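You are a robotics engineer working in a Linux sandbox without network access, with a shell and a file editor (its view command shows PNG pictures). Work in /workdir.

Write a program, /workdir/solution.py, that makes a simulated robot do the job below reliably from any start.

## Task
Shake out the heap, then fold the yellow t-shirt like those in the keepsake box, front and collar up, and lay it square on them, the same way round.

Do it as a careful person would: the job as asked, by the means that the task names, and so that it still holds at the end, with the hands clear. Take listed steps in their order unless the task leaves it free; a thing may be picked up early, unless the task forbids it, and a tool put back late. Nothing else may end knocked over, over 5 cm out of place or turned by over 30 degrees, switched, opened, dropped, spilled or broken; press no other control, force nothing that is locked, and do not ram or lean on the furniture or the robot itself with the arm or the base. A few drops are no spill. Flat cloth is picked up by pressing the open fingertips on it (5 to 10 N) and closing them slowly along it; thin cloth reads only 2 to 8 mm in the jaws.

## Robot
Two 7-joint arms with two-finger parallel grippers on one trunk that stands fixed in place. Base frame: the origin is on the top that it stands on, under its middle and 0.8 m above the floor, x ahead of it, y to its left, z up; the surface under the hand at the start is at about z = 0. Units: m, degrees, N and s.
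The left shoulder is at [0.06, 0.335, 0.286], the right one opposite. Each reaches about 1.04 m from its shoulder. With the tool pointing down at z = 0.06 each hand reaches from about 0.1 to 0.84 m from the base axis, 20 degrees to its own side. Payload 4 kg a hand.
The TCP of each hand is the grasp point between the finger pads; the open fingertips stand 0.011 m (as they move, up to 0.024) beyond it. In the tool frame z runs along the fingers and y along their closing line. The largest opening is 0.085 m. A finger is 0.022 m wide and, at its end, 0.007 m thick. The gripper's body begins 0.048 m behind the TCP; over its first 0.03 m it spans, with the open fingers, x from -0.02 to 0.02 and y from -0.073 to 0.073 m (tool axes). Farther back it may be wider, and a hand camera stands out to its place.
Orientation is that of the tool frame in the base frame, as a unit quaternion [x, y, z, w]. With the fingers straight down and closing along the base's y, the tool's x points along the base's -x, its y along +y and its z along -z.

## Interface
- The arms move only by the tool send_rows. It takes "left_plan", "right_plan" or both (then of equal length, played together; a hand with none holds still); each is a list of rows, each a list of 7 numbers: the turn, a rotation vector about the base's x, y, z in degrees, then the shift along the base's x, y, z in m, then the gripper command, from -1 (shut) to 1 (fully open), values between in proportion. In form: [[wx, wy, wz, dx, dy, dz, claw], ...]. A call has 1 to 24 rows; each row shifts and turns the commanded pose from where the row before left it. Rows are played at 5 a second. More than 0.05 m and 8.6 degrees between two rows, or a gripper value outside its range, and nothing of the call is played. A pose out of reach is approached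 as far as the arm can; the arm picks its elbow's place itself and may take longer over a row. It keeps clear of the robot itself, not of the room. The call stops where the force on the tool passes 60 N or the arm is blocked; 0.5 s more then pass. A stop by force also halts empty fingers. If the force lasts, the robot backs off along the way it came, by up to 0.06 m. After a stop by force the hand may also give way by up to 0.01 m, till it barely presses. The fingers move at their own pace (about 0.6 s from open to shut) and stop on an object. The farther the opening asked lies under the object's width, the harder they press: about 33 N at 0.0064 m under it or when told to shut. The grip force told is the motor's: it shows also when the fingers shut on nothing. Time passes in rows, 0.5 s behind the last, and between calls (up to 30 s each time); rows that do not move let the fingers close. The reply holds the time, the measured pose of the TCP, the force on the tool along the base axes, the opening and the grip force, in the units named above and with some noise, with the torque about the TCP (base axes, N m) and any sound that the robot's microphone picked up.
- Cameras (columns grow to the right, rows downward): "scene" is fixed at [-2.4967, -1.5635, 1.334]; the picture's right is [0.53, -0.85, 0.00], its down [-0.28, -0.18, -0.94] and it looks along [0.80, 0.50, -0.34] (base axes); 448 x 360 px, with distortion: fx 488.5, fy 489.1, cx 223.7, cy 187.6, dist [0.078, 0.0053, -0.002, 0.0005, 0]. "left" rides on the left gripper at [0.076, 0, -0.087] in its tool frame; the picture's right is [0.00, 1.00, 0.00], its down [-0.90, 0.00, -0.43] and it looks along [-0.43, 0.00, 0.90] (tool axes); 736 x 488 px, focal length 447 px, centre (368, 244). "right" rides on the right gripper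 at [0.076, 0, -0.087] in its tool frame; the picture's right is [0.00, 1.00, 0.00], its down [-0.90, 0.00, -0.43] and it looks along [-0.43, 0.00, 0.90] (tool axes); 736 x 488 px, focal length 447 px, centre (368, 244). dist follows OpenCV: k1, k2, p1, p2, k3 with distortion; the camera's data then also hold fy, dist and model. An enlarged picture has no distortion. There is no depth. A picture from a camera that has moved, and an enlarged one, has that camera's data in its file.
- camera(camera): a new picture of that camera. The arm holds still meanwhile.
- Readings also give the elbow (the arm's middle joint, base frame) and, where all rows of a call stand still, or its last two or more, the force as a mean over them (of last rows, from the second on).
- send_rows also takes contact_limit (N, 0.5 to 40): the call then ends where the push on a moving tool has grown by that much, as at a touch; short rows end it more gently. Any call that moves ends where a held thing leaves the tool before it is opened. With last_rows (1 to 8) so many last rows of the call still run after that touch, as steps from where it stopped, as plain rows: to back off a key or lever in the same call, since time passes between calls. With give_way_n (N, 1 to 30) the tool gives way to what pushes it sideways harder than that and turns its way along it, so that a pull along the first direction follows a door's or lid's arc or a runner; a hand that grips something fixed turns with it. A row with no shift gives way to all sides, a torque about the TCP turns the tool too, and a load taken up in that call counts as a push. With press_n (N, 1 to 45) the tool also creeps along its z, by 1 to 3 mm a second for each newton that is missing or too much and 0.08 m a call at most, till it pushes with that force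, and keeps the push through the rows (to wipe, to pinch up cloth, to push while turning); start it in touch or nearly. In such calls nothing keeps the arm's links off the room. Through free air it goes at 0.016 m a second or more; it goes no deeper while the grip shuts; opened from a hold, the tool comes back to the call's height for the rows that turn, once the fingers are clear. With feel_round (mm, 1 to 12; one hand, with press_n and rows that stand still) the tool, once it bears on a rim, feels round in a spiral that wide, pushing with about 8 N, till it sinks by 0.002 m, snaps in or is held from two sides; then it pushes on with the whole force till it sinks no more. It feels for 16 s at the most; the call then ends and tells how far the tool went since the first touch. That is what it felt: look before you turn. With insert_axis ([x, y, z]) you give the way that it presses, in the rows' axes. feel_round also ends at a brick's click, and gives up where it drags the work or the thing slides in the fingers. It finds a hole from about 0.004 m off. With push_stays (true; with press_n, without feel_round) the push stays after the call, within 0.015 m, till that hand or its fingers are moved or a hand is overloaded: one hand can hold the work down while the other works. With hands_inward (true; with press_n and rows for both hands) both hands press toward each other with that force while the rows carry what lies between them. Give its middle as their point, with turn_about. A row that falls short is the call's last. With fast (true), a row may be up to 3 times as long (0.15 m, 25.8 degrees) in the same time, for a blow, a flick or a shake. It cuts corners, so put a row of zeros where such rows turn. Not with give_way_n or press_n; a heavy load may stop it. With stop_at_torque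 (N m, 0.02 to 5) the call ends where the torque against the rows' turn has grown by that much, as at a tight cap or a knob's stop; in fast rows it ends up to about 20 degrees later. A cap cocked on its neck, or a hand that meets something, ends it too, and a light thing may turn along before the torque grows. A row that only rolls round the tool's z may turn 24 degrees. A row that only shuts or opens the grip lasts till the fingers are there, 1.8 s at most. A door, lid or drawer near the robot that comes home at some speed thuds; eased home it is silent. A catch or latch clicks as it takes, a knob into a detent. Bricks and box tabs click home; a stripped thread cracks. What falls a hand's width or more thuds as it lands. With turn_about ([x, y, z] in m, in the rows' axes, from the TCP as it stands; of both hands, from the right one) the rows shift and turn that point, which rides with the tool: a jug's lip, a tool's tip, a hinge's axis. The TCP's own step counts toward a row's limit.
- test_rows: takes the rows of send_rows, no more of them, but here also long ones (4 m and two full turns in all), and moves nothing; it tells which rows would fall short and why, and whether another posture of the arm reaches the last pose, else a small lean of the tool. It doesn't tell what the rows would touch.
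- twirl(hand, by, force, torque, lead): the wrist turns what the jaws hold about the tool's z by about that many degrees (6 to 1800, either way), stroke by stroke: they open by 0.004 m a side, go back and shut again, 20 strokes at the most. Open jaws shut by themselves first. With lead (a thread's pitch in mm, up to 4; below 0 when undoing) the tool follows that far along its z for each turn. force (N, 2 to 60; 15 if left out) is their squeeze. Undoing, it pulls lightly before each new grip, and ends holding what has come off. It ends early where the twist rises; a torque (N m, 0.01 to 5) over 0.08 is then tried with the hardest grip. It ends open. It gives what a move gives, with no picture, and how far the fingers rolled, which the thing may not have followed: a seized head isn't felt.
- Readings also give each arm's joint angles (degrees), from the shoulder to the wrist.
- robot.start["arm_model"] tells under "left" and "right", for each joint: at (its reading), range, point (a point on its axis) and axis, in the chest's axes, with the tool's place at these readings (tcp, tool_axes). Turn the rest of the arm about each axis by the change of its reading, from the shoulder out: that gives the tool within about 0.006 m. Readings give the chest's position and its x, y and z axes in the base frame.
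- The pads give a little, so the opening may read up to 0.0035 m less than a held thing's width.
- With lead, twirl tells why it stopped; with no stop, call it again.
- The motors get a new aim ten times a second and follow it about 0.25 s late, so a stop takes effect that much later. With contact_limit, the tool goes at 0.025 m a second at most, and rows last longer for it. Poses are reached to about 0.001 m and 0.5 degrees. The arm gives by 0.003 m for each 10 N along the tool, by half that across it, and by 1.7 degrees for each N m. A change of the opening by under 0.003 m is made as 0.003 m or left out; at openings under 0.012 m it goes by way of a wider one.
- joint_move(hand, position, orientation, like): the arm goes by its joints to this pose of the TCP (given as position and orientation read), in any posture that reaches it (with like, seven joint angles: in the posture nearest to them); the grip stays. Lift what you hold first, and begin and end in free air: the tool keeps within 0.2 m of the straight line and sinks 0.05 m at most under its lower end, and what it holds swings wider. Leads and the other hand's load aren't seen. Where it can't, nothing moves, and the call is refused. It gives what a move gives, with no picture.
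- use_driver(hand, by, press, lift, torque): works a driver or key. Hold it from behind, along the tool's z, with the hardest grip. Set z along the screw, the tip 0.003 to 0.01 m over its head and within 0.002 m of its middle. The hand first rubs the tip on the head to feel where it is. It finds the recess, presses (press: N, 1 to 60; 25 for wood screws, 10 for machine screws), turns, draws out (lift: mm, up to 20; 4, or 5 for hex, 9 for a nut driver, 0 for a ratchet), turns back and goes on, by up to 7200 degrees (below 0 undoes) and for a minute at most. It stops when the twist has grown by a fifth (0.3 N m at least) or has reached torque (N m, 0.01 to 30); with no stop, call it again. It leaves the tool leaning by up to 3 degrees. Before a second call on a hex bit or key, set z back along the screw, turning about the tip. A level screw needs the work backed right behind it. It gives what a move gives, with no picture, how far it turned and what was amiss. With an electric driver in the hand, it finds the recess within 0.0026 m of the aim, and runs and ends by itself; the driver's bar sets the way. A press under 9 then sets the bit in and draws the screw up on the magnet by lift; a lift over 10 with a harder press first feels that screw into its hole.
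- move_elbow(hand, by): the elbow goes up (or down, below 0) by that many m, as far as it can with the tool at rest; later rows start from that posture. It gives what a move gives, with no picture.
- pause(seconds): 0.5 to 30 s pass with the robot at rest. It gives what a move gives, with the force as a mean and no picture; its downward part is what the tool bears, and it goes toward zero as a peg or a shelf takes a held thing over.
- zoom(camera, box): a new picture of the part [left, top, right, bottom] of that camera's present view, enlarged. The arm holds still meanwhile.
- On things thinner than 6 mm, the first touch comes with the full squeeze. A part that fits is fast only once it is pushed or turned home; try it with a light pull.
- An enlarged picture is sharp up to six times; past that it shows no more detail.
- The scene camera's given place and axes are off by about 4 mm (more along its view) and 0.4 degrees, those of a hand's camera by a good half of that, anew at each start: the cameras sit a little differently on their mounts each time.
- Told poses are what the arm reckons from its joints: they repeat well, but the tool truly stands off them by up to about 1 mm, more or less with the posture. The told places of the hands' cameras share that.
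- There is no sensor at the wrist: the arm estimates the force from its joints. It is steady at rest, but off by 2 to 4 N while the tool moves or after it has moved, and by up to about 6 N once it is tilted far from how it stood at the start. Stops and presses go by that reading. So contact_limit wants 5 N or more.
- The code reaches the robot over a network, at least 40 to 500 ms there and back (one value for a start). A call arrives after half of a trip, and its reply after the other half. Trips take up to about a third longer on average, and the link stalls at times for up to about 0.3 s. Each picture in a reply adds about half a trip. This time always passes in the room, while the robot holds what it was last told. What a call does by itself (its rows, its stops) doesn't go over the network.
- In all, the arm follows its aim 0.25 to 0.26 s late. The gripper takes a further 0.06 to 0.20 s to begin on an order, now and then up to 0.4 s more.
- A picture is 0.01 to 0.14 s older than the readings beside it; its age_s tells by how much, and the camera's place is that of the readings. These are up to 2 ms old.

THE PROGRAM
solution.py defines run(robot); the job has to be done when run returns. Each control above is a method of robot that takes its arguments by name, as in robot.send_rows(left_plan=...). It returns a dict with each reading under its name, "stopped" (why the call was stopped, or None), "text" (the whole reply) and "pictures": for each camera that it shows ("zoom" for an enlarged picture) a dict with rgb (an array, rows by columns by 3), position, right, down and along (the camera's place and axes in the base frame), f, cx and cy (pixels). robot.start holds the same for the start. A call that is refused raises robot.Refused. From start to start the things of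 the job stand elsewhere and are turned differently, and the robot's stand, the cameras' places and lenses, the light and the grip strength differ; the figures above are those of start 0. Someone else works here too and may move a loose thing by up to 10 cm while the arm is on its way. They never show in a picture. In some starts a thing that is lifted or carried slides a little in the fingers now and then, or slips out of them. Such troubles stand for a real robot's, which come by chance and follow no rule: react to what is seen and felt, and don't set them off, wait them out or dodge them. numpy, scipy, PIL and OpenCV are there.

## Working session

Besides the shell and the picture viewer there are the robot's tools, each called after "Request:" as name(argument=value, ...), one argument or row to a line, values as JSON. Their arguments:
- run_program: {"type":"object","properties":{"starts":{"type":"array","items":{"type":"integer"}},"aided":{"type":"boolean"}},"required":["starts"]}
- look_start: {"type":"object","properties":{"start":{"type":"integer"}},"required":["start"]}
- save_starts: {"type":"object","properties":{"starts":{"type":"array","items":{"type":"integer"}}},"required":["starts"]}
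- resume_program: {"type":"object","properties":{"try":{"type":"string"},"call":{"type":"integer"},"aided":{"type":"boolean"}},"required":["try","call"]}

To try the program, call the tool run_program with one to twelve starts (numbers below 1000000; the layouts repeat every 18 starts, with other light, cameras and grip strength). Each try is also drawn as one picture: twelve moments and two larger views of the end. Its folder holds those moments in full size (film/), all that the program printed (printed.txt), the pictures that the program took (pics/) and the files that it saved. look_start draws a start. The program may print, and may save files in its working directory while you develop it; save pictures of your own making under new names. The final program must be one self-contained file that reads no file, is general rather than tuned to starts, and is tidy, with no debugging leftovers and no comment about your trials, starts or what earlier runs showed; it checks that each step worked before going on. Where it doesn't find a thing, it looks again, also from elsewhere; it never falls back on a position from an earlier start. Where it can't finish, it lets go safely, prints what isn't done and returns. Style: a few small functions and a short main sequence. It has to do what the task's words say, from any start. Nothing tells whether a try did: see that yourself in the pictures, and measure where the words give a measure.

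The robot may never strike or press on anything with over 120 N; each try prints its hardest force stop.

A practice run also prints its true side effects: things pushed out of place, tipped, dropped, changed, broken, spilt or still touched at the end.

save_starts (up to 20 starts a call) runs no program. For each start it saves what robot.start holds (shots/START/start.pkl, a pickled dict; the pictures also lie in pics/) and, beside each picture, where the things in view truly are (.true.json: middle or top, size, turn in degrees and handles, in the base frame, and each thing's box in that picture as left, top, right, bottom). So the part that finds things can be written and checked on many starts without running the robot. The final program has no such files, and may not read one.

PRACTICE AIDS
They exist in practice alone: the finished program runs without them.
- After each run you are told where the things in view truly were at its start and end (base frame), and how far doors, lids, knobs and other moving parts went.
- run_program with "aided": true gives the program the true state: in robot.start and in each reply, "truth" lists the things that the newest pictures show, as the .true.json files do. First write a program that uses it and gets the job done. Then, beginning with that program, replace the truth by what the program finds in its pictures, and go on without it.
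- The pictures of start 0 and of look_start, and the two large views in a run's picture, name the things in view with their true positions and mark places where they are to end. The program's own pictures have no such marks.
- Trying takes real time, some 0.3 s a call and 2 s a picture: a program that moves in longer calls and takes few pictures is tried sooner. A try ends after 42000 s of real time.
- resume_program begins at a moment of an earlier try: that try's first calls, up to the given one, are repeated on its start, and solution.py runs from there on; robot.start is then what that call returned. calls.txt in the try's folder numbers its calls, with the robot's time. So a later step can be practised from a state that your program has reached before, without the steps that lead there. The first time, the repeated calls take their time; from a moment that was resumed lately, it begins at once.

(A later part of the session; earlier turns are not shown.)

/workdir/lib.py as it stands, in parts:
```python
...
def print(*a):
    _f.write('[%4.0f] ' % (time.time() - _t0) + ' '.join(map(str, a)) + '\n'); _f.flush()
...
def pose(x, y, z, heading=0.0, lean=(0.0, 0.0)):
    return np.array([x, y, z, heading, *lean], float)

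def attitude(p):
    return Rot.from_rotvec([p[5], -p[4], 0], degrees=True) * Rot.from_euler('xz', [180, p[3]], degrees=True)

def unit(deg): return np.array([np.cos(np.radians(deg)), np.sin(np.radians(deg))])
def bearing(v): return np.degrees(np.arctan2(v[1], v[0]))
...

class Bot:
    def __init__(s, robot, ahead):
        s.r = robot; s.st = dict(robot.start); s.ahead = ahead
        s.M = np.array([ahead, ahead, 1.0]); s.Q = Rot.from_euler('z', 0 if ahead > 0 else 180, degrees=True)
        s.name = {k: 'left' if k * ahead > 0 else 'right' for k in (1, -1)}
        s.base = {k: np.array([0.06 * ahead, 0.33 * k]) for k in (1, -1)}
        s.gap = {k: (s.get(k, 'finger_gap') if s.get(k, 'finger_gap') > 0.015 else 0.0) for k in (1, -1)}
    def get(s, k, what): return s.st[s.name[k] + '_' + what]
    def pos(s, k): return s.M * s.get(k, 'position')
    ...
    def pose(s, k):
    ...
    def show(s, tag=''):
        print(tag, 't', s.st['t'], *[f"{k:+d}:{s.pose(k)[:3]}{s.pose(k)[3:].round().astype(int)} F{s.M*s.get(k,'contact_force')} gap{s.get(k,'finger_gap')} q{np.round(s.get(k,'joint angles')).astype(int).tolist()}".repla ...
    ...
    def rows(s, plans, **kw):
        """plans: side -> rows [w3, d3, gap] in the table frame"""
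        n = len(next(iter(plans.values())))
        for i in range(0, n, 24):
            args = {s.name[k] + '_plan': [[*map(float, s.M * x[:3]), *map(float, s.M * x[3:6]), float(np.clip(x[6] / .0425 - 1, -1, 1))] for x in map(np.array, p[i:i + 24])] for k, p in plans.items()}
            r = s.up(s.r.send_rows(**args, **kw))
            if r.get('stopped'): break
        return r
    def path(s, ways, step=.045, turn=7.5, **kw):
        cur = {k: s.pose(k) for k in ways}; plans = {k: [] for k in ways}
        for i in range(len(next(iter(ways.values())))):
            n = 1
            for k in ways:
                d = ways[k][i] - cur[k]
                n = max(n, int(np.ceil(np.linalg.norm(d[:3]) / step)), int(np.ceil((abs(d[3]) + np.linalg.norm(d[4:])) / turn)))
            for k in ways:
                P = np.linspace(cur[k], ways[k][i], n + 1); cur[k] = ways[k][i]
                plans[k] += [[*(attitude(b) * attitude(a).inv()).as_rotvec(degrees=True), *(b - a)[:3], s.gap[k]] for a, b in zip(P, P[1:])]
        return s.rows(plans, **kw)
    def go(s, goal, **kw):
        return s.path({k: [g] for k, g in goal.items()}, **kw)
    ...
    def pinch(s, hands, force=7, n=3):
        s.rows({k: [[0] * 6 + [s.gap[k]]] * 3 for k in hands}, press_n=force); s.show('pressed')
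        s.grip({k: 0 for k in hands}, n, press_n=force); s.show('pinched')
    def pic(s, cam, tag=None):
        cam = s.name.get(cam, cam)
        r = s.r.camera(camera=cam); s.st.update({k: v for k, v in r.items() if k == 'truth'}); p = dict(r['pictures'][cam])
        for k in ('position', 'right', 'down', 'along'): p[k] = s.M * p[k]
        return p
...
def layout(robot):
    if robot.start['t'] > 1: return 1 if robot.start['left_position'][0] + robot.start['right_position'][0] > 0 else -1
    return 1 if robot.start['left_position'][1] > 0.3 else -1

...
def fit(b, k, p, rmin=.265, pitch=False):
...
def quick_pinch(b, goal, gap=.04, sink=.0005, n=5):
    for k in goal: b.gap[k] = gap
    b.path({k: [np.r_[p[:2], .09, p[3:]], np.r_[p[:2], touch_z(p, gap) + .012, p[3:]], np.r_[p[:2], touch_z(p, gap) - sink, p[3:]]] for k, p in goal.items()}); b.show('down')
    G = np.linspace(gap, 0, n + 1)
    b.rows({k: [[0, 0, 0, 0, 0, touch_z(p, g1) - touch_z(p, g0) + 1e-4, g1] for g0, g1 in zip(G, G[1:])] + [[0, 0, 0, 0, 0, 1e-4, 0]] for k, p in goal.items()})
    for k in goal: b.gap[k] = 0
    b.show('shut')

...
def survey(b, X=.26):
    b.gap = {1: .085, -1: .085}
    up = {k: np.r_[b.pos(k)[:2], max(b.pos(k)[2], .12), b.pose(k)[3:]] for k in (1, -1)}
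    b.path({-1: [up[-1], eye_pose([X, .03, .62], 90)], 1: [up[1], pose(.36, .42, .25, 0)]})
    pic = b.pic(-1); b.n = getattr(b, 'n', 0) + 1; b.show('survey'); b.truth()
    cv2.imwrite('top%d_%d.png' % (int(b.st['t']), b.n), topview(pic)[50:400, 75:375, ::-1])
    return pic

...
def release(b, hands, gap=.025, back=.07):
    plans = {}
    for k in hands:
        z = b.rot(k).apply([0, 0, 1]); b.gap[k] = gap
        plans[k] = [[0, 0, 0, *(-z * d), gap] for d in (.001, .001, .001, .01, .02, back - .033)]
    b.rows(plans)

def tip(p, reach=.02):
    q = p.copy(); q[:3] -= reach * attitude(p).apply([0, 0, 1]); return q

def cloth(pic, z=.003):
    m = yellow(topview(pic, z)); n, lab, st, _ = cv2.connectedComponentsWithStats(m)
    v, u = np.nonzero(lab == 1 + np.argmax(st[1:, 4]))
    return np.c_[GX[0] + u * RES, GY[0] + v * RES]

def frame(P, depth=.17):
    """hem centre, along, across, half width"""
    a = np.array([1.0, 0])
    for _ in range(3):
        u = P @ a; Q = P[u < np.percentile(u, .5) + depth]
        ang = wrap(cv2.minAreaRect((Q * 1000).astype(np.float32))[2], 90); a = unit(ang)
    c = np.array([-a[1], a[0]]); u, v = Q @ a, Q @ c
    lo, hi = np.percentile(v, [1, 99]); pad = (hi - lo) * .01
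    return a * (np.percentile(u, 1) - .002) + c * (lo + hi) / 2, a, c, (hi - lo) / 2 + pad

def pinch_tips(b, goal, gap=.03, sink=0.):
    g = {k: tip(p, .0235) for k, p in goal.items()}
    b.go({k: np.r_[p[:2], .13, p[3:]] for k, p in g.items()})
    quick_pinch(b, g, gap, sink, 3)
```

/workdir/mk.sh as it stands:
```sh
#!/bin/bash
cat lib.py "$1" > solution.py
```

View /workdir/my/a.png

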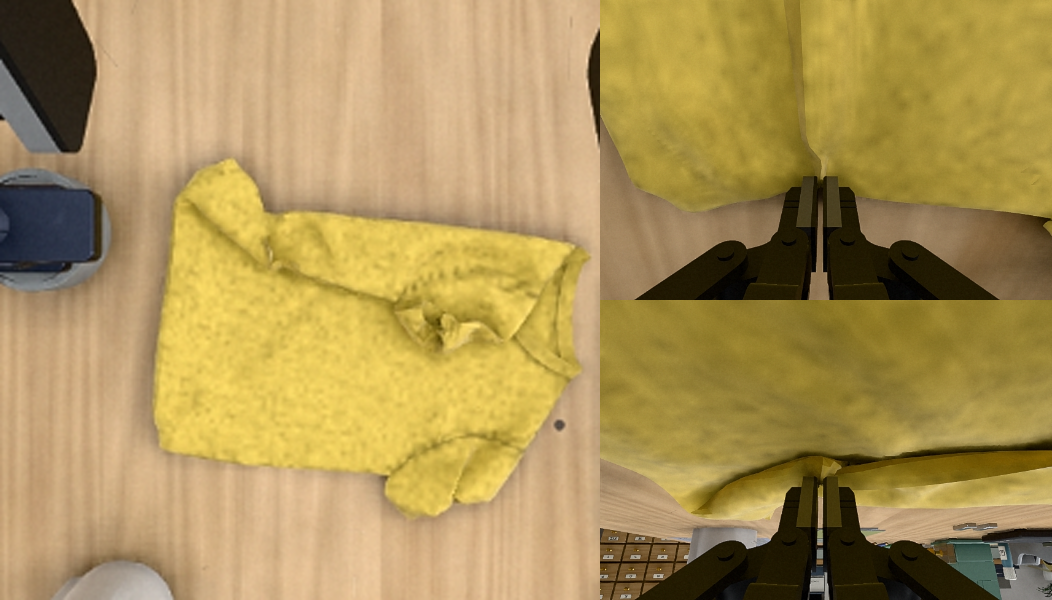

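```bash
cd /workdir
python3 - <<'E'
s=open('lib.py').read()
s=s.replace("""        return s.rows(plans, **kw)
    def go(""","""        r = s.rows(plans, **kw)
        miss = max(np.linalg.norm(s.pos(k) - w[-1][:3]) for k, w in ways.items())
        if miss > .012 and not kw.get('contact_limit'):
            print('SHORT', round(miss, 3), {k: w[-1] for k, w in ways.items()}, r['text'][:400].split('\\nt:')[0]); s.show('short')
            if STRICT: raise Short
        return r
    def go(""")
s=s.replace("class Bot:","STRICT = True\nclass Short(Exception): pass\n\nclass Bot:")
s=s.replace("""    b.go({k: np.r_[p[:2], .13, p[3:]] for k, p in g.items()})
    quick_pinch(b, g, gap, sink, 3)
""","""    for k, p in g.items():
        b.gap[k] = gap
        b.path({k: [np.r_[p[:2] + (b.pos(k) - p[:3])[:2] * .3, .16, p[3:]], np.r_[p[:2], .07, p[3:]]]})
    quick_pinch(b, g, gap, sink, 3)
""")
s=s.replace("[np.r_[p[:2], .09, p[3:]], np.r_[p[:2], touch_z","[np.r_[p[:2], .065, p[3:]], np.r_[p[:2], touch_z")
s+='''
def wait(b):
    b.go({k: fit(b, k, pose(.36, .25 * k, .24, 0)) for k in (1, -1)})

def low(b, k, p, rmin=.27):
    """lean a fingertip pose about its closing axis until the wrist is far enough from the shoulder"""
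    p = p.copy()
    for _ in range(45):
        if np.linalg.norm(p[:3] - .33 * attitude(p).apply([0, 0, 1]) - [*b.base[k], .286]) >= rmin: break
        p[4:] -= unit(p[3])
    return p
'''
open('lib.py','w').write(s)
E
cat > e8.py <<'E'
def arc(b, ends, height, n=6):
    ways = {k: [tip(low(b, k, p + (q - p) * (1 - np.cos(np.pi * t)) / 2 + [0, 0, height[k] * np.sin(np.pi * t), 0, 0, 0])) for t in np.linspace(0, 1, n + 1)[1:]] for k, (p, q) in ends.items()}
    b.path(ways, step=.03)

def side_fold(b, s, P, F):
    o, a, c, hw = F; u, v = (P - o) @ a, (P - o) @ c * s
    i = np.argmax(v + .6 * u); us, vs = u[i] - .006, v[i] - .012
    print('sleeve', us, vs)
    def at(u, v, z, turn, lean=0): return pose(*(o + a * u + c * s * v), z, bearing(a) + s * turn, -unit(bearing(a) + s * turn) * lean)
    ends = {s: (low(b, s, at(.008, hw - .008, 0, -35, 12)), at(.012, 2 * .080 - (hw - .02) + .008, .015, -10, 18)),
            -s: (at(us, vs, 0, 30), at(us, 2 * .088 - (vs - .012) + .008, .018, 20))}
    wait(b)
    pinch_tips(b, {k: e[0] for k, e in ends.items()}); b.pic(s)
    arc(b, ends, {s: .035, -s: .05}); b.show('folded'); b.pic(-s)
    release(b, [1, -1], .02, .07)
    b.go({-s: pose(.38, -.15 * s, .2, 0)}); wait(b)

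def run(robot):
    b = Bot(robot, layout(robot)); b.show('resume')
    P = cloth(b.pic(-1)); F = frame(P); print('frame', F)
    side_fold(b, 1, P, F)
    side_fold(b, -1, P, F)
    P = cloth(survey(b)); o, a, c, hw = frame(P, .12); L = np.percentile((P - o) @ a, 99.9); print('strip', o, a, hw, L)
    def at(k, u, z, lean, v=hw - .018): return pose(*(o + a * u + c * k * v), z, bearing(a), a * lean - c * k * 3)
    uf = L - .195
    ends = {k: (low(b, k, at(k, .005, 0, -18)), at(k, 2 * uf - .03, .025, -10)) for k in (1, -1)}
    wait(b)
    pinch_tips(b, {k: e[0] for k, e in ends.items()}); b.pic(1)
    arc(b, ends, {1: .11, -1: .11}, 8); b.show('hem folded'); b.pic(1)
    release(b, [1, -1], .02, .08)
    wait(b); survey(b)
E
./mk.sh e8.py
```

```text
(no output)
```

Request:
resume_program(
  try="009_start9",
  call=48,
)

```text
start 9: the program ran to its end; ended at 198 s after 37 calls; force stops 0; side effects: none; picture: runs/012_start9/film.png
truly, at the start (base frame, m): small yellow t-shirt middle [0.079, 0.144, 0.023], its own corners (two of the hem, then the upper outer ends) [[0.162, 0.183, 0.002], [0.08, 0.224, 0.015], [0.006, 0.217, 0.011], [0.136, 0.052, 0.001]], the middle of its top edge [-0.033, 0.153, 0.015], 24% lying open; label printer print key middle [0.434, 0.597, 0.029], slid to -0.0 (shut 0.0, open 0.003); label printer z key middle [0.434, 0.651, 0.029], slid to -0.0 (shut 0.0, open 0.003); label printer r key middle [0.461, 0.628, 0.029], slid to -0.0 (shut 0.0, open 0.003); label printer q key middle [0.461, 0.651, 0.029], slid to -0.0 (shut 0.0, open 0.003); label printer y key middle [0.434, 0.673, 0.029], slid to -0.0 (shut 0.0, open 0.003); label printer p key middle [0.461, 0.673, 0.029], slid to -0.0 (shut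 0.0, open 0.003); label printer i key middle [0.488, 0.628, 0.029], slid to -0.0 (shut 0.0, open 0.003); label printer delete key middle [0.488, 0.597, 0.029], slid to -0.0 (shut 0.0, open 0.003); label printer h key middle [0.488, 0.651, 0.029], slid to -0.0 (shut 0.0, open 0.003); label printer x key middle [0.434, 0.696, 0.029], slid to -0.0 (shut 0.0, open 0.003); label printer g key middle [0.488, 0.673, 0.029], slid to -0.0 (shut 0.0, open 0.003); label printer o key middle [0.461, 0.696, 0.029], slid to -0.0 (shut 0.0, open 0.003); tape lid middle [0.555, 0.634, 0.053], turned to -0.0 degrees (shut 0.0, open 105.0); label printer w key middle [0.434, 0.718, 0.029], slid to -0.0 (shut 0.0, open 0.003); label printer f key middle [0.488, 0.696, 0.029], slid to -0.0 (shut 0.0, open 0.003)
truly, at the end (base frame, m): small yellow t-shirt middle [0.278, 0.064, 0.01], its own corners (two of the hem, then the upper outer ends) [[0.132, 0.095, 0.015], [0.108, 0.012, 0.018], [0.363, 0.04, 0.008], [0.345, 0.114, 0.017]], the middle of its top edge [0.451, 0.078, 0.002], 47% lying open; rubber stamp middle [0.37, 0.51, 0.039], turned 90.0 degrees; loan card middle [0.23, 0.5, 0.001], turned -180.0 degrees; label printer print key middle [0.434, 0.597, 0.029], slid to -0.0 (shut 0.0, open 0.003); hole punch lever middle [0.638, 0.42, 0.114], turned to -0.0 degrees (shut 0.0, open 48.0); label printer delete key middle [0.488, 0.597, 0.029], slid to -0.0 (shut 0.0, open 0.003); hole punch middle [0.597, 0.42, 0.034], turned -90.0 degrees; ink pad middle [0.27, 0.63, 0.008], turned -90.0 degrees; tape lid middle [0.555, 0.634, 0.053], turned to -0.0 degrees (shut 0.0, open 105.0); embossing press lever middle [0.626, 0.16, 0.118], turned to -0.0 degrees (shut 0.0, open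 48.0); label printer middle [0.507, 0.733, 0.025], turned -90.0 degrees; folded blue t-shirt middle [0.029, 0.526, 0.034], turned -89.0 degrees; folded pink t-shirt middle [0.024, 0.519, 0.014], turned -91.0 degrees; keepsake box middle [0.028, 0.52, 0.012], turned -90.0 degrees; embossing press middle [0.597, 0.16, 0.036], turned -90.0 degrees
truly, parts that move: label printer print key slides from 0 (shut) to 3 (open) mm: -0 at the start, -0 to -0 on the way, -0 at the end; label printer z key slides from 0 (shut) to 3 (open) mm: -0 at the start, -0 to -0 on the way, -0 at the end; label printer r key slides from 0 (shut) to 3 (open) mm: -0 at the start, -0 to -0 on the way, -0 at the end; label printer q key slides from 0 (shut) to 3 (open) mm: -0 at the start, -0 to -0 on the way, -0 at the end; label printer y key slides from 0 (shut) to 3 (open) mm: -0 at the start, -0 to -0 on the way, -0 at the end; label printer p key slides from 0 (shut) to 3 (open) mm: -0 at the start, -0 to -0 on the way, -0 at the end; label printer i key slides from 0 (shut) to 3 (open) mm: -0 at the start, -0 to -0 on the way, -0 at the end; label printer delete key slides from 0 (shut) to 3 (open) mm: -0 at the start, -0 to -0 on the way, -0 at the end
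```

```bash
cd /workdir; d=$(ls -d runs/* | tail -1); cut -c1-420 $d/log.txt; ls $d $d/pics | grep png | tr '\n' ' '
```

```text
[   2] resume t 113.2 +1:[0.361 0.419 0.249][0 0 0] F[-0.1 1.7 0.8] gap0.0851 q[30, 6, 51, 114, -5, 63, 23] -1:[ 0.261 -0.002 0.508][90 0 25] F[-0.6 0.  2.4] gap0.0851 q[-37, 16, -106, 76, 6, 85, 24]
[   3] frame (array([0.089, 0.051]), array([0.998, 0.067]), array([-0.067,  0.998]), np.float64(0.14621543686783162))
[   3] sleeve 0.29054617884907696 0.15196936038288433
[  15] down t 125.5 +1:[0.097 0.184 0.026][-31 -24 15] F[-1.4 2.3 4.2] gap0.0305 q[63, 39, 12, 139, -32, 34, 10] -1:[0.368 0.223 0.026][34 0 0] F[-0.2 0.3 5.4] gap0.03 q[44, 68, -45, 60, 45, 68, -51]
[  97] shut t 132.5 +1:[0.098 0.183 0.026][-31 -24 15] F[-0.3 0.9 -1.8] gap0.0025 q[62, 39, 12, 140, -32, 33, 11] -1:[0.369 0.223 0.027][34 0 0] F[ 0.2 -1.5 5.9] gap0.0045 q[43, 68, -45, 60, 45, 68, -50]
[ 126] folded t 135.0 +1:[0.105 0.093 0.034][ -6 -18  2] F[ 0.3 1.3 -0.4] gap0.002 q[71, 34, 14, 137, -47, 30, -8] -1:[0.375 0.113 0.037][24 0 0] F[0.4 0.5 2.9] gap0.0039 q[31, 58, -45, 84, 46, 57, -64]
[ 164] sleeve 0.28535769506226677 0.17245721672625927
[ 177] down t 151.0 +1:[ 0.386 -0.103 0.026][-26  0  0] F[-1.7 2.1 5.3] gap0.0305 q[62, 50, 17, 86, -18, 46, -13] -1:[ 0.11 -0.083 0.026][39 -9 -8] F[ 0.5 -1.3 8. ] gap0.0305 q[41, 42, -42, 132, 40, 31, -75]
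[ 286] shut t 158.2 +1:[ 0.386 -0.103 0.027][-26  0  0] F[-0.9 0.9 4.3] gap0.0036 q[62, 50, 16, 86, -18, 46, -12] -1:[ 0.111 -0.083 0.027][39 -9 -8] F[-0.2 -1.2 4.8] gap0.0031 q[41, 42, -41, 132, 40, 30, -75]
[ 321] folded t 161.0 +1:[0.374 0.048 0.036][-16  0  0] F[0. 2.5 0. ] gap0.0036 q[53, 39, 17, 111, -19, 33, -8] -1:[0.109 0.011 0.034][ 14 -18 -4] F[ 0.6 -0.9 0.6] gap0.0028 q[39, 48, -43, 116, 25, 37, -82]
[ 353] survey t 172.0 +1:[0.359 0.42 0.25 ][0 0 0] F[-0.5 3.4 1.2] gap0.0851 q[26, 5, 47, 114, -4, 62, 22] -1:[ 0.259 -0.001 0.508][90 0 25] F[ 0.2 -0.8 1.8] gap0.0851 q[-33, -6, -66, 77, -26, 90, 52]
[ 353] strip [0.084 0.049] [1. 0.] 0.08262000000000001 0.374
[ 366] down t 182.8 +1:[0.1  0.114 0.027][ 0 -28 -3] F[0.1 2.2 1.2] gap0.03 q[55, 39, 11, 140, -57, 35, 11] -1:[ 0.096 -0.016 0.027][ 0 -18  3] F[ 0.1 -0.7 4.8] gap0.03 q[40, 43, -36, 129, 19, 19, -87]
[ 385] shut t 184.9 +1:[0.1  0.114 0.028][ 0 -28 -3] F[-0.8 0.9 2.5] gap0.0 q[55, 39, 11, 140, -57, 35, 12] -1:[ 0.097 -0.017 0.027][ 0 -18  3] F[-0.1 -0.6 0.6] gap0.0 q[40, 43, -36, 129, 19, 19, -87]
[ 402] hem folded t 189.4 +1:[0.415 0.115 0.044][ 0 -10 -3] F[-0.3 1.9 0.3] gap0.0 q[43, 42, 26, 105, -31, 49, 2] -1:[ 0.416 -0.016 0.044][ 0 -10  3] F[ 0.1 -0.6 0.7] gap0.0 q[13, 52, -39, 92, 27, 52, -59]
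[ 422] survey t 197.8 +1:[0.36 0.42 0.251][0 0 0] F[-0.1 1.2 -0.3] gap0.0851 q[30, 5, 51, 114, -4, 63, 23] -1:[ 0.261 -0.002 0.509][90 0 25] F[-0.1 -0.6 2.7] gap0.0851 q[-26, -4, -62, 76, -23, 90, 50]
film.png top172_1.png top197_2.png 069_right.png 078_left.png 080_right.png 091_right.png 094_left.png 100_right.png 107_left.png 109_left.png 114_right.png 
```

```bash
cd /workdir && cat > view.py <<'E'
import sys,cv2,numpy as np,glob
# view.py width files... : top views are cropped, hand pictures shrunk; one row per 3 items
w=int(sys.argv[1]); cols=int(sys.argv[2]); ims=[]
for f in [f for a in sys.argv[3:] for f in sorted(glob.glob(a))]:
    i=cv2.imread(f)
    if i.shape[:2]==(350,300): i=i[55:305,25:275]
    k=min(w/i.shape[1],w/i.shape[0]); j=cv2.resize(i,None,fx=k,fy=k,interpolation=cv2.INTER_AREA if k<1 else cv2.INTER_CUBIC)[:w,:w]
    cv2.putText(j,'/'.join(f.split('/')[1:])[:-4].replace('pics/','').replace('start','s'),(3,13),0,.42,(0,0,255),1); ims.append(np.pad(j,((0,0),(0,w-j.shape[1]),(0,0))))
rows=[]
for r in range(0,len(ims),cols):
    R=ims[r:r+cols]; H=max(i.shape[0] for i in R); R=np.hstack([np.pad(i,((0,H-i.shape[0]),(0,0),(0,0))) for i in R]); rows.append(np.pad(R,((0,0),(0,w*cols-R.shape[1]),(0,0))))
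cv2.imwrite('my/a.png',np.vstack(rows))
E
d=runs/012_start9; python3 view.py 430 3 $d/top* $d/pics/107* $d/pics/080* $d/pics/091* $d/pics/094*
```

```text
Traceback (most recent call last):
  File "/workdir/view.py", line 6, in <module>
    if i.shape[:2]==(350,300): i=i[55:305,25:275]
       ^^^^^^^
AttributeError: 'NoneType' object has no attribute 'shape'
```

View /workdir/my/a.png

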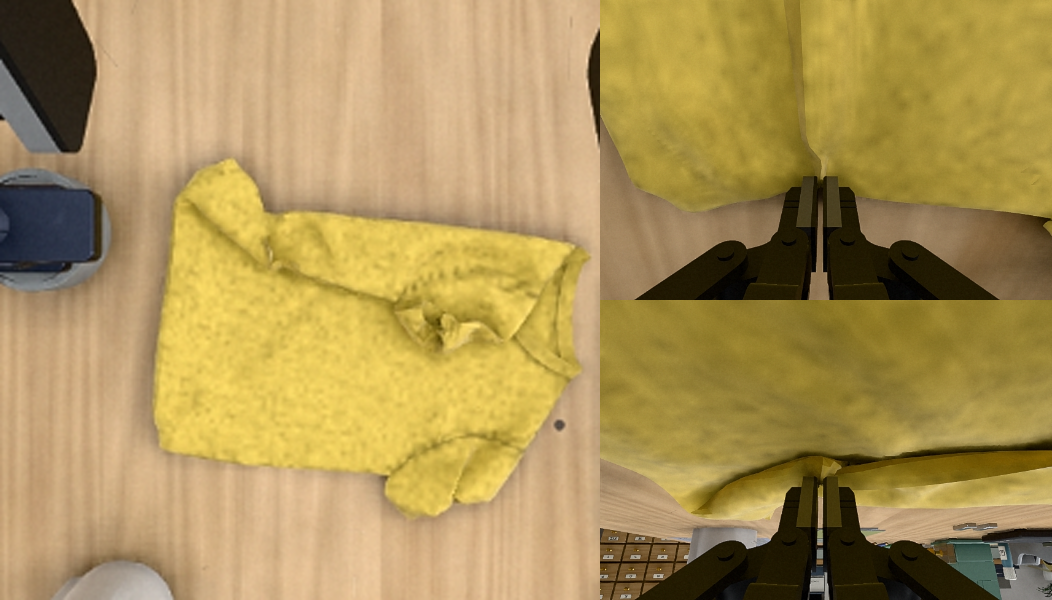

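```bash
cd /workdir && sed -i 's/for f in sorted(glob.glob(a))\]/for f in sorted(glob.glob(a)) if f.endswith("png")]/' view.py; d=runs/012_start9; python3 view.py 430 3 $d/top* $d/pics/107* $d/pics/080* $d/pics/091* $d/pics/094*
```

```text
(no output)
```

View /workdir/my/a.png

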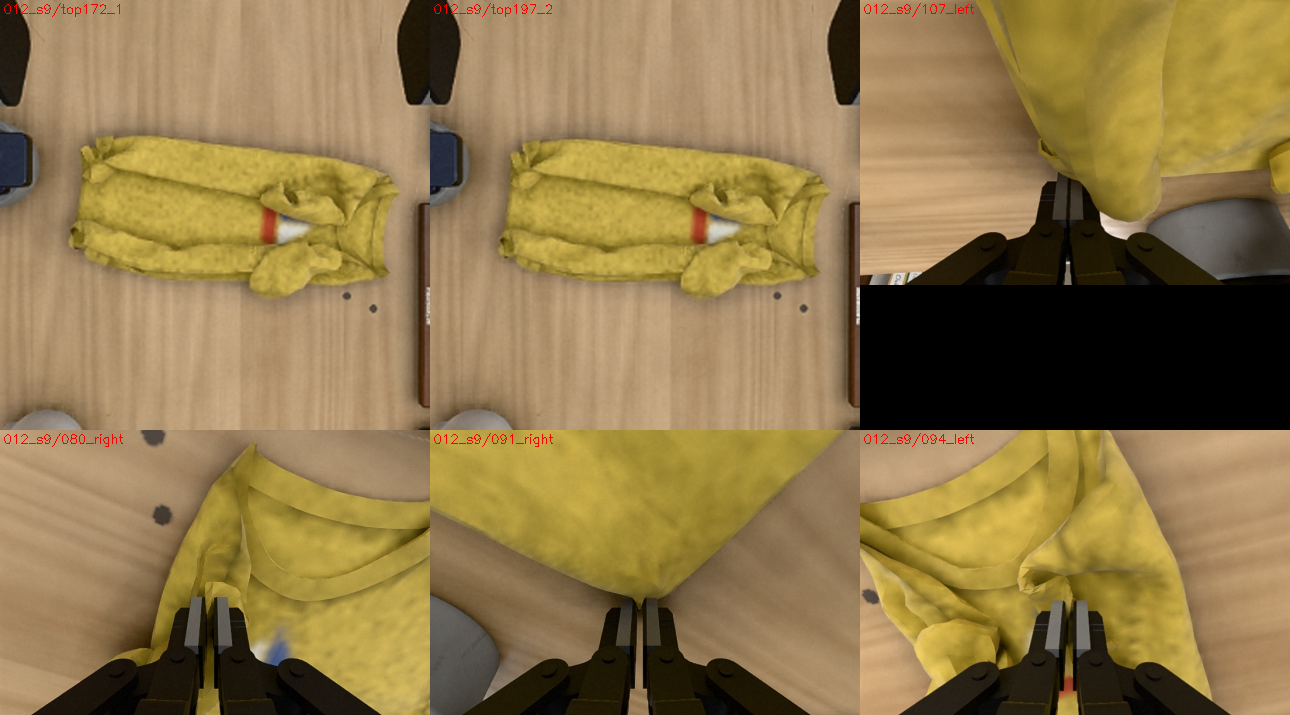

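```bash
cd /workdir && python3 - <<'E'
s=open('lib.py').read()
i=s.index('def frame('); j=s.index('def pinch_tips')
s=s[:i]+'''def frame(P, lo=.03, hi=.17):
    """hem centre, along, across, half width, from the two side edges between lo and hi above the hem"""
    a = np.array([1.0, 0])
    for _ in range(3):
        c = np.array([-a[1], a[0]]); u, v = P @ a, P @ c; u0 = np.percentile(u, .5)
        U = np.arange(u0 + lo, u0 + hi, .01)
        E = np.array([[v[abs(u - x) < .004].min(), v[abs(u - x) < .004].max()] for x in U])
        mid = E.mean(1); i, j = np.triu_indices(len(U), 3)
        a, a0 = unit(bearing(a) + np.degrees(np.median((mid[j] - mid[i]) / (U[j] - U[i])))), a
    vm = np.median(mid); hem = np.median([u[abs(v - vm - d) < .004].min() for d in np.arange(-.04, .041, .01)])
    return a0 * hem + c * vm, a0, c, np.median(E[:, 1] - E[:, 0]) / 2

'''+s[j:]
s+='''
def arc(b, ends, height, n=6):
    def at(p, q, h, t):
        w = (1 - np.cos(np.pi * t)) / 2
        return p + (q - p) * w + [0, 0, h * np.sin(np.pi * t) ** .8 if t < 1 else 0, 0, 0, 0]
    b.path({k: [tip(low(b, k, at(p, q, height[k], t))) for t in np.linspace(0, 1, n + 1)[1:]] for k, (p, q) in ends.items()}, step=.03)
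'''
open('lib.py','w').write(s)
E
cat > e9.py <<'E'
def side_fold(b, s, P, F):
    o, a, c, hw = F; u, v = (P - o) @ a, (P - o) @ c * s
    zone = u > .17; vs = v[zone].max(); us = u[zone][v[zone] > vs - .008].mean(); vs -= .004
    vh = v[abs(u - .026) < .015].max()
    print('sleeve', us, vs, 'hem', vh)
    def at(k, u, v, z, lean, back=0): return pose(*(o + a * u + c * s * v), z, bearing(-c * k), c * s * lean - a * back)
    ends = {s: (low(b, s, at(s, .026, vh - .004, 0, 5)), at(s, .026, 2 * .086 - (vh - .014) + .016, .017, 42, 15)),
            -s: (at(-s, us, vs - .005, 0, -15), at(-s, us + .005, 2 * .094 - (vs - .016) + .02, .02, 45))}
    wait(b)
    pinch_tips(b, {k: e[0] for k, e in ends.items()}); b.pic(s)
    arc(b, ends, {s: .018, -s: .025}); b.show('folded'); b.pic(-s)
    release(b, [1, -1], .02, .07)
    b.go({k: np.r_[b.pos(k)[:2] + [.02, .03 * k], .15, b.pose(k)[3] * .7, b.pose(k)[4:] * .4] for k in ends})
    b.go({-s: pose(.38, -.15 * s, .2, 0)}); wait(b)

def run(robot):
    b = Bot(robot, layout(robot)); b.show('resume')
    P = cloth(b.pic(-1)); F = frame(P); print('frame', F)
    side_fold(b, 1, P, F)
    side_fold(b, -1, P, F)
    P = cloth(survey(b)); o, a, c, hw = frame(P, .05, .2); u, v = (P - o) @ a, (P - o) @ c; L = np.percentile(u, 99.9); print('strip', o, a, hw, L)
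    def at(k, u, v, z, lean): return pose(*(o + a * u + c * v), z, bearing(a), a * lean - c * k * 3)
    uf = L - .195; ends = {}
    for k in (1, -1):
        vk = k * ((v * k)[(u > .01) & (u < .03)].max() - .02); uk = max(u[abs(v - vk - d) < .003].min() for d in (-.015, .012))
        ends[k] = (low(b, k, at(k, uk + .008, vk, 0, -18)), at(k, 2 * uf - uk - .03, vk, .025, -10)); print(k, uk, vk)
    wait(b)
    pinch_tips(b, {k: e[0] for k, e in ends.items()}); b.pic(1)
    arc(b, ends, {1: .08, -1: .08}, 8); b.show('hem folded'); b.pic(1)
    release(b, [1, -1], .02, .08)
    wait(b); survey(b)
E
./mk.sh e9.py
```

```text
(no output)
```

Request:
resume_program(
  try="009_start9",
  call=48,
)

```text
start 9: the program ran to its end; ended at 211 s after 39 calls; force stops 0; side effects: none; picture: runs/013_start9/film.png
truly, at the start (base frame, m): small yellow t-shirt middle [0.079, 0.144, 0.023], its own corners (two of the hem, then the upper outer ends) [[0.162, 0.183, 0.002], [0.08, 0.224, 0.015], [0.006, 0.217, 0.011], [0.136, 0.052, 0.001]], the middle of its top edge [-0.033, 0.153, 0.015], 24% lying open; label printer print key middle [0.434, 0.597, 0.029], slid to -0.0 (shut 0.0, open 0.003); label printer z key middle [0.434, 0.651, 0.029], slid to -0.0 (shut 0.0, open 0.003); label printer r key middle [0.461, 0.628, 0.029], slid to -0.0 (shut 0.0, open 0.003); label printer q key middle [0.461, 0.651, 0.029], slid to -0.0 (shut 0.0, open 0.003); label printer y key middle [0.434, 0.673, 0.029], slid to -0.0 (shut 0.0, open 0.003); label printer p key middle [0.461, 0.673, 0.029], slid to -0.0 (shut 0.0, open 0.003); label printer i key middle [0.488, 0.628, 0.029], slid to -0.0 (shut 0.0, open 0.003); label printer delete key middle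 [0.488, 0.597, 0.029], slid to -0.0 (shut 0.0, open 0.003); label printer h key middle [0.488, 0.651, 0.029], slid to -0.0 (shut 0.0, open 0.003); label printer x key middle [0.434, 0.696, 0.029], slid to -0.0 (shut 0.0, open 0.003); label printer g key middle [0.488, 0.673, 0.029], slid to -0.0 (shut 0.0, open 0.003); label printer o key middle [0.461, 0.696, 0.029], slid to -0.0 (shut 0.0, open 0.003); tape lid middle [0.555, 0.634, 0.053], turned to -0.0 degrees (shut 0.0, open 105.0); label printer w key middle [0.434, 0.718, 0.029], slid to -0.0 (shut 0.0, open 0.003); label printer f key middle [0.488, 0.696, 0.029], slid to -0.0 (shut 0.0, open 0.003)
truly, at the end (base frame, m): small yellow t-shirt middle [0.365, 0.063, 0.019], its own corners (two of the hem, then the upper outer ends) [[0.402, 0.131, 0.024], [0.389, -0.015, 0.02], [0.382, 0.067, 0.022], [0.35, 0.128, 0.024]], the middle of its top edge [0.457, 0.073, 0.002], 26% lying open; rubber stamp middle [0.37, 0.51, 0.039], turned 90.0 degrees; label printer print key middle [0.434, 0.597, 0.029], slid to -0.0 (shut 0.0, open 0.003); loan card middle [0.23, 0.5, 0.001], turned -180.0 degrees; hole punch lever middle [0.638, 0.42, 0.114], turned to -0.0 degrees (shut 0.0, open 48.0); label printer delete key middle [0.488, 0.597, 0.029], slid to -0.0 (shut 0.0, open 0.003); hole punch middle [0.597, 0.42, 0.034], turned -90.0 degrees; ink pad middle [0.27, 0.63, 0.008], turned -90.0 degrees; tape lid middle [0.555, 0.634, 0.053], turned to -0.0 degrees (shut 0.0, open 105.0); embossing press lever middle [0.626, 0.16, 0.118], turned to -0.0 degrees (shut 0.0, open 48.0); label printer middle [0.507, 0.733, 0.025], turned -90.0 degrees; folded blue t-shirt middle [0.029, 0.526, 0.034], turned -89.0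 degrees; folded pink t-shirt middle [0.024, 0.519, 0.014], turned -91.0 degrees; keepsake box middle [0.028, 0.52, 0.012], turned -90.0 degrees; embossing press middle [0.597, 0.16, 0.036], turned -90.0 degrees
truly, parts that move: label printer print key slides from 0 (shut) to 3 (open) mm: -0 at the start, -0 to -0 on the way, -0 at the end; label printer z key slides from 0 (shut) to 3 (open) mm: -0 at the start, -0 to -0 on the way, -0 at the end; label printer r key slides from 0 (shut) to 3 (open) mm: -0 at the start, -0 to -0 on the way, -0 at the end; label printer q key slides from 0 (shut) to 3 (open) mm: -0 at the start, -0 to -0 on the way, -0 at the end; label printer y key slides from 0 (shut) to 3 (open) mm: -0 at the start, -0 to -0 on the way, -0 at the end; label printer p key slides from 0 (shut) to 3 (open) mm: -0 at the start, -0 to -0 on the way, -0 at the end; label printer i key slides from 0 (shut) to 3 (open) mm: -0 at the start, -0 to -0 on the way, -0 at the end; label printer delete key slides from 0 (shut) to 3 (open) mm: -0 at the start, -0 to -0 on the way, -0 at the end
```

```bash
cd /workdir; d=$(ls -d runs/* | tail -1); cut -c1-420 $d/log.txt; ls $d $d/pics | grep png | tr '\n' ' '; python3 view.py 430 3 $d/top* $(ls $d/pics/*png | sed -n '3p;5p;7,8p')
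```

```text
[   3] resume t 113.2 +1:[0.361 0.419 0.249][0 0 0] F[-0.1 1.7 0.8] gap0.0851 q[30, 6, 51, 114, -5, 63, 23] -1:[ 0.261 -0.002 0.508][90 0 25] F[-0.6 0.  2.4] gap0.0851 q[-37, 16, -106, 76, 6, 85, 24]
[   4] frame (array([0.09 , 0.049]), array([0.996, 0.087]), array([-0.087,  0.996]), np.float64(0.145755796023912))
[   4] sleeve 0.23704930573972144 0.17560454398360031 hem 0.14403227551208717
[  21] down t 128.2 +1:[0.104 0.181 0.027][-85 -2 23] F[-1.1 2.5 6.5] gap0.0305 q[84, 36, 7, 139, -2, 28, 10] -1:[0.31 0.246 0.026][ 95  1 -15] F[-0.3 -1.  4.4] gap0.03 q[58, 79, -54, 33, 56, 96, 9]
[  51] shut t 131.1 +1:[0.104 0.182 0.028][-85 -2 23] F[2.4 2.2 3.7] gap0.0031 q[83, 36, 7, 140, -2, 27, 10] -1:[0.31 0.247 0.026][ 95  1 -15] F[-1.1 -0.8 2.2] gap0.0028 q[58, 79, -54, 33, 56, 96, 10]
[  83] folded t 134.2 +1:[0.116 0.096 0.03 ][-85 -18 41] F[-1.  2.6 -1.7] gap0.0031 q[73, 53, 2, 105, -6, 68, 19] -1:[0.327 0.105 0.036][95 -4 46] F[-1.1 2.1 7.7] gap0.0028 q[-6, 80, -70, 122, 125, 27, -44]
[ 142] sleeve 0.2618874273726493 0.19343351579867865 hem 0.15188584511798509
[ 156] down t 156.8 +1:[ 0.368 -0.122 0.026][-85 -1 15] F[-0.8 1.9 0.2] gap0.0305 q[60, 59, 1, 66, 6, 68, 23] -1:[ 0.129 -0.093 0.026][95 1 -5] F[-0.1 -0.3 11.2] gap0.03 q[41, 43, -49, 138, 67, 36, -51]
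[ 225] shut t 163.7 +1:[ 0.368 -0.122 0.027][-85 -1 15] F[-1.1 2.4 -0.2] gap0.0036 q[60, 58, 1, 66, 6, 68, 23] -1:[ 0.129 -0.092 0.027][95 1 -5] F[0.3 0.2 9. ] gap0.0081 q[41, 43, -49, 138, 66, 36, -51]
[ 261] folded t 166.8 +1:[0.357 0.057 0.034][-85  4 -45] F[-1.5 2.3 1.1] gap0.0036 q[-22, 63, -48, 136, 14, -16, 70] -1:[0.122 0.015 0.031][ 95 -11 -43] F[ 0.4 -1.5 3.7] gap0.0039 q[54, 72, -50, 78, 32, 93, -14]
[ 303] survey t 184.0 +1:[0.359 0.42 0.25 ][0 0 0] F[ 1.8 2.3 -0.3] gap0.0851 q[-18, 5, -1, 113, 0, 62, 16] -1:[ 0.259 -0.   0.509][90 0 25] F[-1.4 0.3 1.8] gap0.0851 q[-11, -3, -50, 77, -22, 89, 48]
[ 304] strip [0.081 0.064] [ 0.999 -0.033] 0.0771566203324442 0.37381322528801864
[ 304] 1 0.0121352420886789 0.07475797444243314
[ 304] -1 0.019771639229877163 -0.07353656615399858
[ 319] down t 194.6 +1:[0.115 0.139 0.028][ -2 -29 -2] F[1.5 1.5 7. ] gap0.03 q[23, 43, -24, 138, -14, 23, -28] -1:[ 0.114 -0.011 0.028][ -2 -18  4] F[ 0.9 -1.4 7.9] gap0.0305 q[39, 42, -33, 127, 10, 20, -77]
[ 355] shut t 197.3 +1:[0.115 0.138 0.029][ -2 -29 -2] F[0.2 2.6 6.4] gap0.0064 q[23, 42, -25, 139, -14, 22, -28] -1:[ 0.114 -0.011 0.028][ -2 -18  4] F[-0.8 -0.3 5.5] gap0.0036 q[40, 42, -33, 127, 10, 20, -77]
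[ 418] hem folded t 201.4 +1:[0.403 0.13 0.043][ -2 -10 -3] F[-0.3 1.3 0.5] gap0.0059 q[17, 40, -12, 107, 1, 41, -26] -1:[ 0.39 -0.021 0.043][ -2 -10  3] F[ 0.7 -0.6 1.8] gap0.0036 q[18, 48, -31, 98, 19, 46, -57]
[ 451] survey t 210.4 +1:[0.361 0.42 0.251][0 0 0] F[0.8 0.6 0.3] gap0.0851 q[-13, 5, 4, 113, 0, 62, 17] -1:[ 0.261 -0.002 0.508][90 0 25] F[-0.2 0.2 1.5] gap0.0851 q[-7, -3, -46, 77, -21, 88, 47]
film.png top184_1.png top210_2.png 069_right.png 077_left.png 080_right.png 093_right.png 095_left.png 103_right.png 110_left.png 112_left.png 117_right.png 
```

View /workdir/my/a.png

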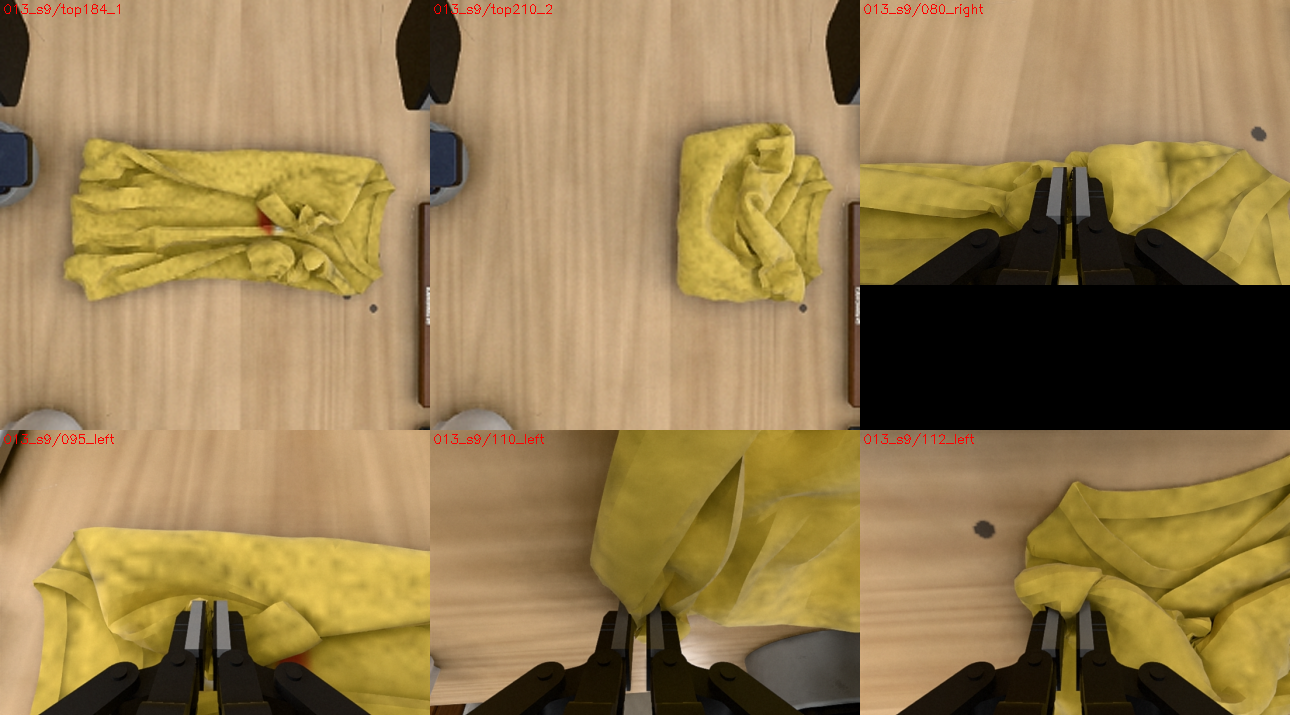

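```bash
cd /workdir
cat >> lib.py <<'E'

def swing(b, ends, n=7, flat=.92):
    """carry fingertip poses p to q over a taut arc"""
    def at(p, q, t):
        d = np.linalg.norm(q[:2] - p[:2]); r = (d * d + q[2] ** 2) / (2 * d); phi = t * (np.pi - np.arcsin(q[2] / r))
        out = p + (q - p) * t
        out[:2] = p[:2] + (q - p)[:2] / d * r * (1 - np.cos(phi)); out[2] = r * np.sin(phi) * (flat if t < 1 else 1)
        return out
    b.path({k: [tip(low(b, k, at(p, q, t))) for t in np.linspace(0, 1, n + 1)[1:]] for k, (p, q) in ends.items()}, step=.03)
E
python3 - <<'E'
s=open('e9.py').read()
s=s.replace("arc(b, ends, {s: .018, -s: .025})","swing(b, ends)").replace("arc(b, ends, {1: .08, -1: .08}, 8)","swing(b, ends, 10)")
s=s.replace("2 * .086 - (vh - .014) + .016, .017, 42, 15","2 * .086 - (vh - .012) + .012, .02, 42, 15").replace("2 * .094 - (vs - .016) + .02, .02, 45","2 * .096 - (vs - .016) + .02, .025, 45")
s=s.replace("vh - .004, 0, 5","vh - .002, 0, 5").replace("2 * uf - uk - .03","2 * uf - .02")
s+='''    P = cloth(b.pic(-1), .012); o, a, c, hw = frame(P, .02, .12); print('packet', o, a, hw, np.percentile((P - o) @ a, 99.9))
    b.go({-1: pose(.38, -.25, .24, 30)})
    pinch_tips(b, {1: pose(*(o + a * .014), 0, bearing(-c))}, .05); b.pic(1)
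    b.path({1: [tip(pose(*(o + a * u), z, bearing(-c))) for u, z in ((.02, .06), (.08, .15), (.08, .26))]}, step=.03)
    b.gap[-1] = .085
    for h in (-90, -30, 30):
        b.go({1: tip(pose(.32, .16, .26, h)), -1: pose(.30, -.08, .17, 90, (0, 75))}); b.pic(-1)
    b.go({1: tip(pose(.32, .16, .26, 0)), -1: pose(.3, -.2, .25, 60, (0, 20))})
    b.path({1: [tip(pose(.32, y, z, 0, (0, l))) for y, z, l in ((.14, .21, 0), (.07, .15, 15), (0, .08, 30), (-.06, .025, 45))]}, step=.025); b.pic(1)
    release(b, [1], .025, .07)
    b.go({1: pose(.34, .05, .2, 0)}); wait(b); survey(b)
'''
s=s.replace("(.3, -.2, .25, 60, (0, 20))","(.2, -.45, .3, -20)")
open('e10.py','w').write(s)
E
./mk.sh e10.py
```

```text
(no output)
```

Request:
resume_program(
  try="009_start9",
  call=48,
)

```text
start 9: the program crashed; ended at 197 s after 30 calls; force stops 0; side effects: none; picture: runs/014_start9/film.png
truly, at the start (base frame, m): small yellow t-shirt middle [0.079, 0.144, 0.023], its own corners (two of the hem, then the upper outer ends) [[0.162, 0.183, 0.002], [0.08, 0.224, 0.015], [0.006, 0.217, 0.011], [0.136, 0.052, 0.001]], the middle of its top edge [-0.033, 0.153, 0.015], 24% lying open; label printer print key middle [0.434, 0.597, 0.029], slid to -0.0 (shut 0.0, open 0.003); label printer z key middle [0.434, 0.651, 0.029], slid to -0.0 (shut 0.0, open 0.003); label printer r key middle [0.461, 0.628, 0.029], slid to -0.0 (shut 0.0, open 0.003); label printer q key middle [0.461, 0.651, 0.029], slid to -0.0 (shut 0.0, open 0.003); label printer y key middle [0.434, 0.673, 0.029], slid to -0.0 (shut 0.0, open 0.003); label printer p key middle [0.461, 0.673, 0.029], slid to -0.0 (shut 0.0, open 0.003); label printer i key middle [0.488, 0.628,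 0.029], slid to -0.0 (shut 0.0, open 0.003); label printer delete key middle [0.488, 0.597, 0.029], slid to -0.0 (shut 0.0, open 0.003); label printer h key middle [0.488, 0.651, 0.029], slid to -0.0 (shut 0.0, open 0.003); label printer x key middle [0.434, 0.696, 0.029], slid to -0.0 (shut 0.0, open 0.003); label printer g key middle [0.488, 0.673, 0.029], slid to -0.0 (shut 0.0, open 0.003); label printer o key middle [0.461, 0.696, 0.029], slid to -0.0 (shut 0.0, open 0.003); tape lid middle [0.555, 0.634, 0.053], turned to -0.0 degrees (shut 0.0, open 105.0); label printer w key middle [0.434, 0.718, 0.029], slid to -0.0 (shut 0.0, open 0.003); label printer f key middle [0.488, 0.696, 0.029], slid to -0.0 (shut 0.0, open 0.003)
truly, at the end (base frame, m): small yellow t-shirt middle [0.27, 0.07, 0.01], its own corners (two of the hem, then the upper outer ends) [[0.106, 0.103, 0.026], [0.103, 0.031, 0.024], [0.355, 0.041, 0.027], [0.321, 0.139, 0.029]], the middle of its top edge [0.444, 0.082, 0.002], 48% lying open; staple strip middle [0.41, -0.24, 0.003], turned 90.0 degrees; booklet middle [0.25, -0.36, 0.001], turned -86.0 degrees; staple strip middle [0.44, -0.24, 0.003], turned 90.0 degrees; loan card middle [0.23, 0.5, 0.001], turned -180.0 degrees; folded pink t-shirt middle [0.024, 0.519, 0.014], turned -91.0 degrees; keepsake box middle [0.028, 0.52, 0.012], turned -90.0 degrees; folded blue t-shirt middle [0.029, 0.526, 0.034], turned -89.0 degrees
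truly, parts that move: label printer print key slides from 0 (shut) to 3 (open) mm: -0 at the start, -0 to -0 on the way, -0 at the end; label printer z key slides from 0 (shut) to 3 (open) mm: -0 at the start, -0 to -0 on the way, -0 at the end; label printer r key slides from 0 (shut) to 3 (open) mm: -0 at the start, -0 to -0 on the way, -0 at the end; label printer q key slides from 0 (shut) to 3 (open) mm: -0 at the start, -0 to -0 on the way, -0 at the end; label printer y key slides from 0 (shut) to 3 (open) mm: -0 at the start, -0 to -0 on the way, -0 at the end; label printer p key slides from 0 (shut) to 3 (open) mm: -0 at the start, -0 to -0 on the way, -0 at the end; label printer i key slides from 0 (shut) to 3 (open) mm: -0 at the start, -0 to -0 on the way, -0 at the end; label printer delete key slides from 0 (shut) to 3 (open) mm: -0 at the start, -0 to -0 on the way, -0 at the end
Traceback (most recent call last):
  File "solution.py", line 286, in run
    pinch_tips(b, {k: e[0] for k, e in ends.items()}); b.pic(1)
    ~~~~~~~~~~^^^^^^^^^^^^^^^^^^^^^^^^^^^^^^^^^^^^^^^
  File "solution.py", line 231, in pinch_tips
    b.path({k: [np.r_[p[:2] + (b.pos(k) - p[:3])[:2] * .3, .16, p[3:]], np.r_[p[:2], .07, p[3:]]]})
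    ~~~~~~^^^^^^^^^^^^^^^^^^^^^^^^^^^^^^^^^^^^^^^^^^^^^^^^^^^^^^^^^^^^^^^^^^^^^^^^^^^^^^^^^^^^^^^^^
  File "solution.py", line 81, in path
    if STRICT: raise Short
               ^^^^^^^^^^^
<run_path>.Short
```

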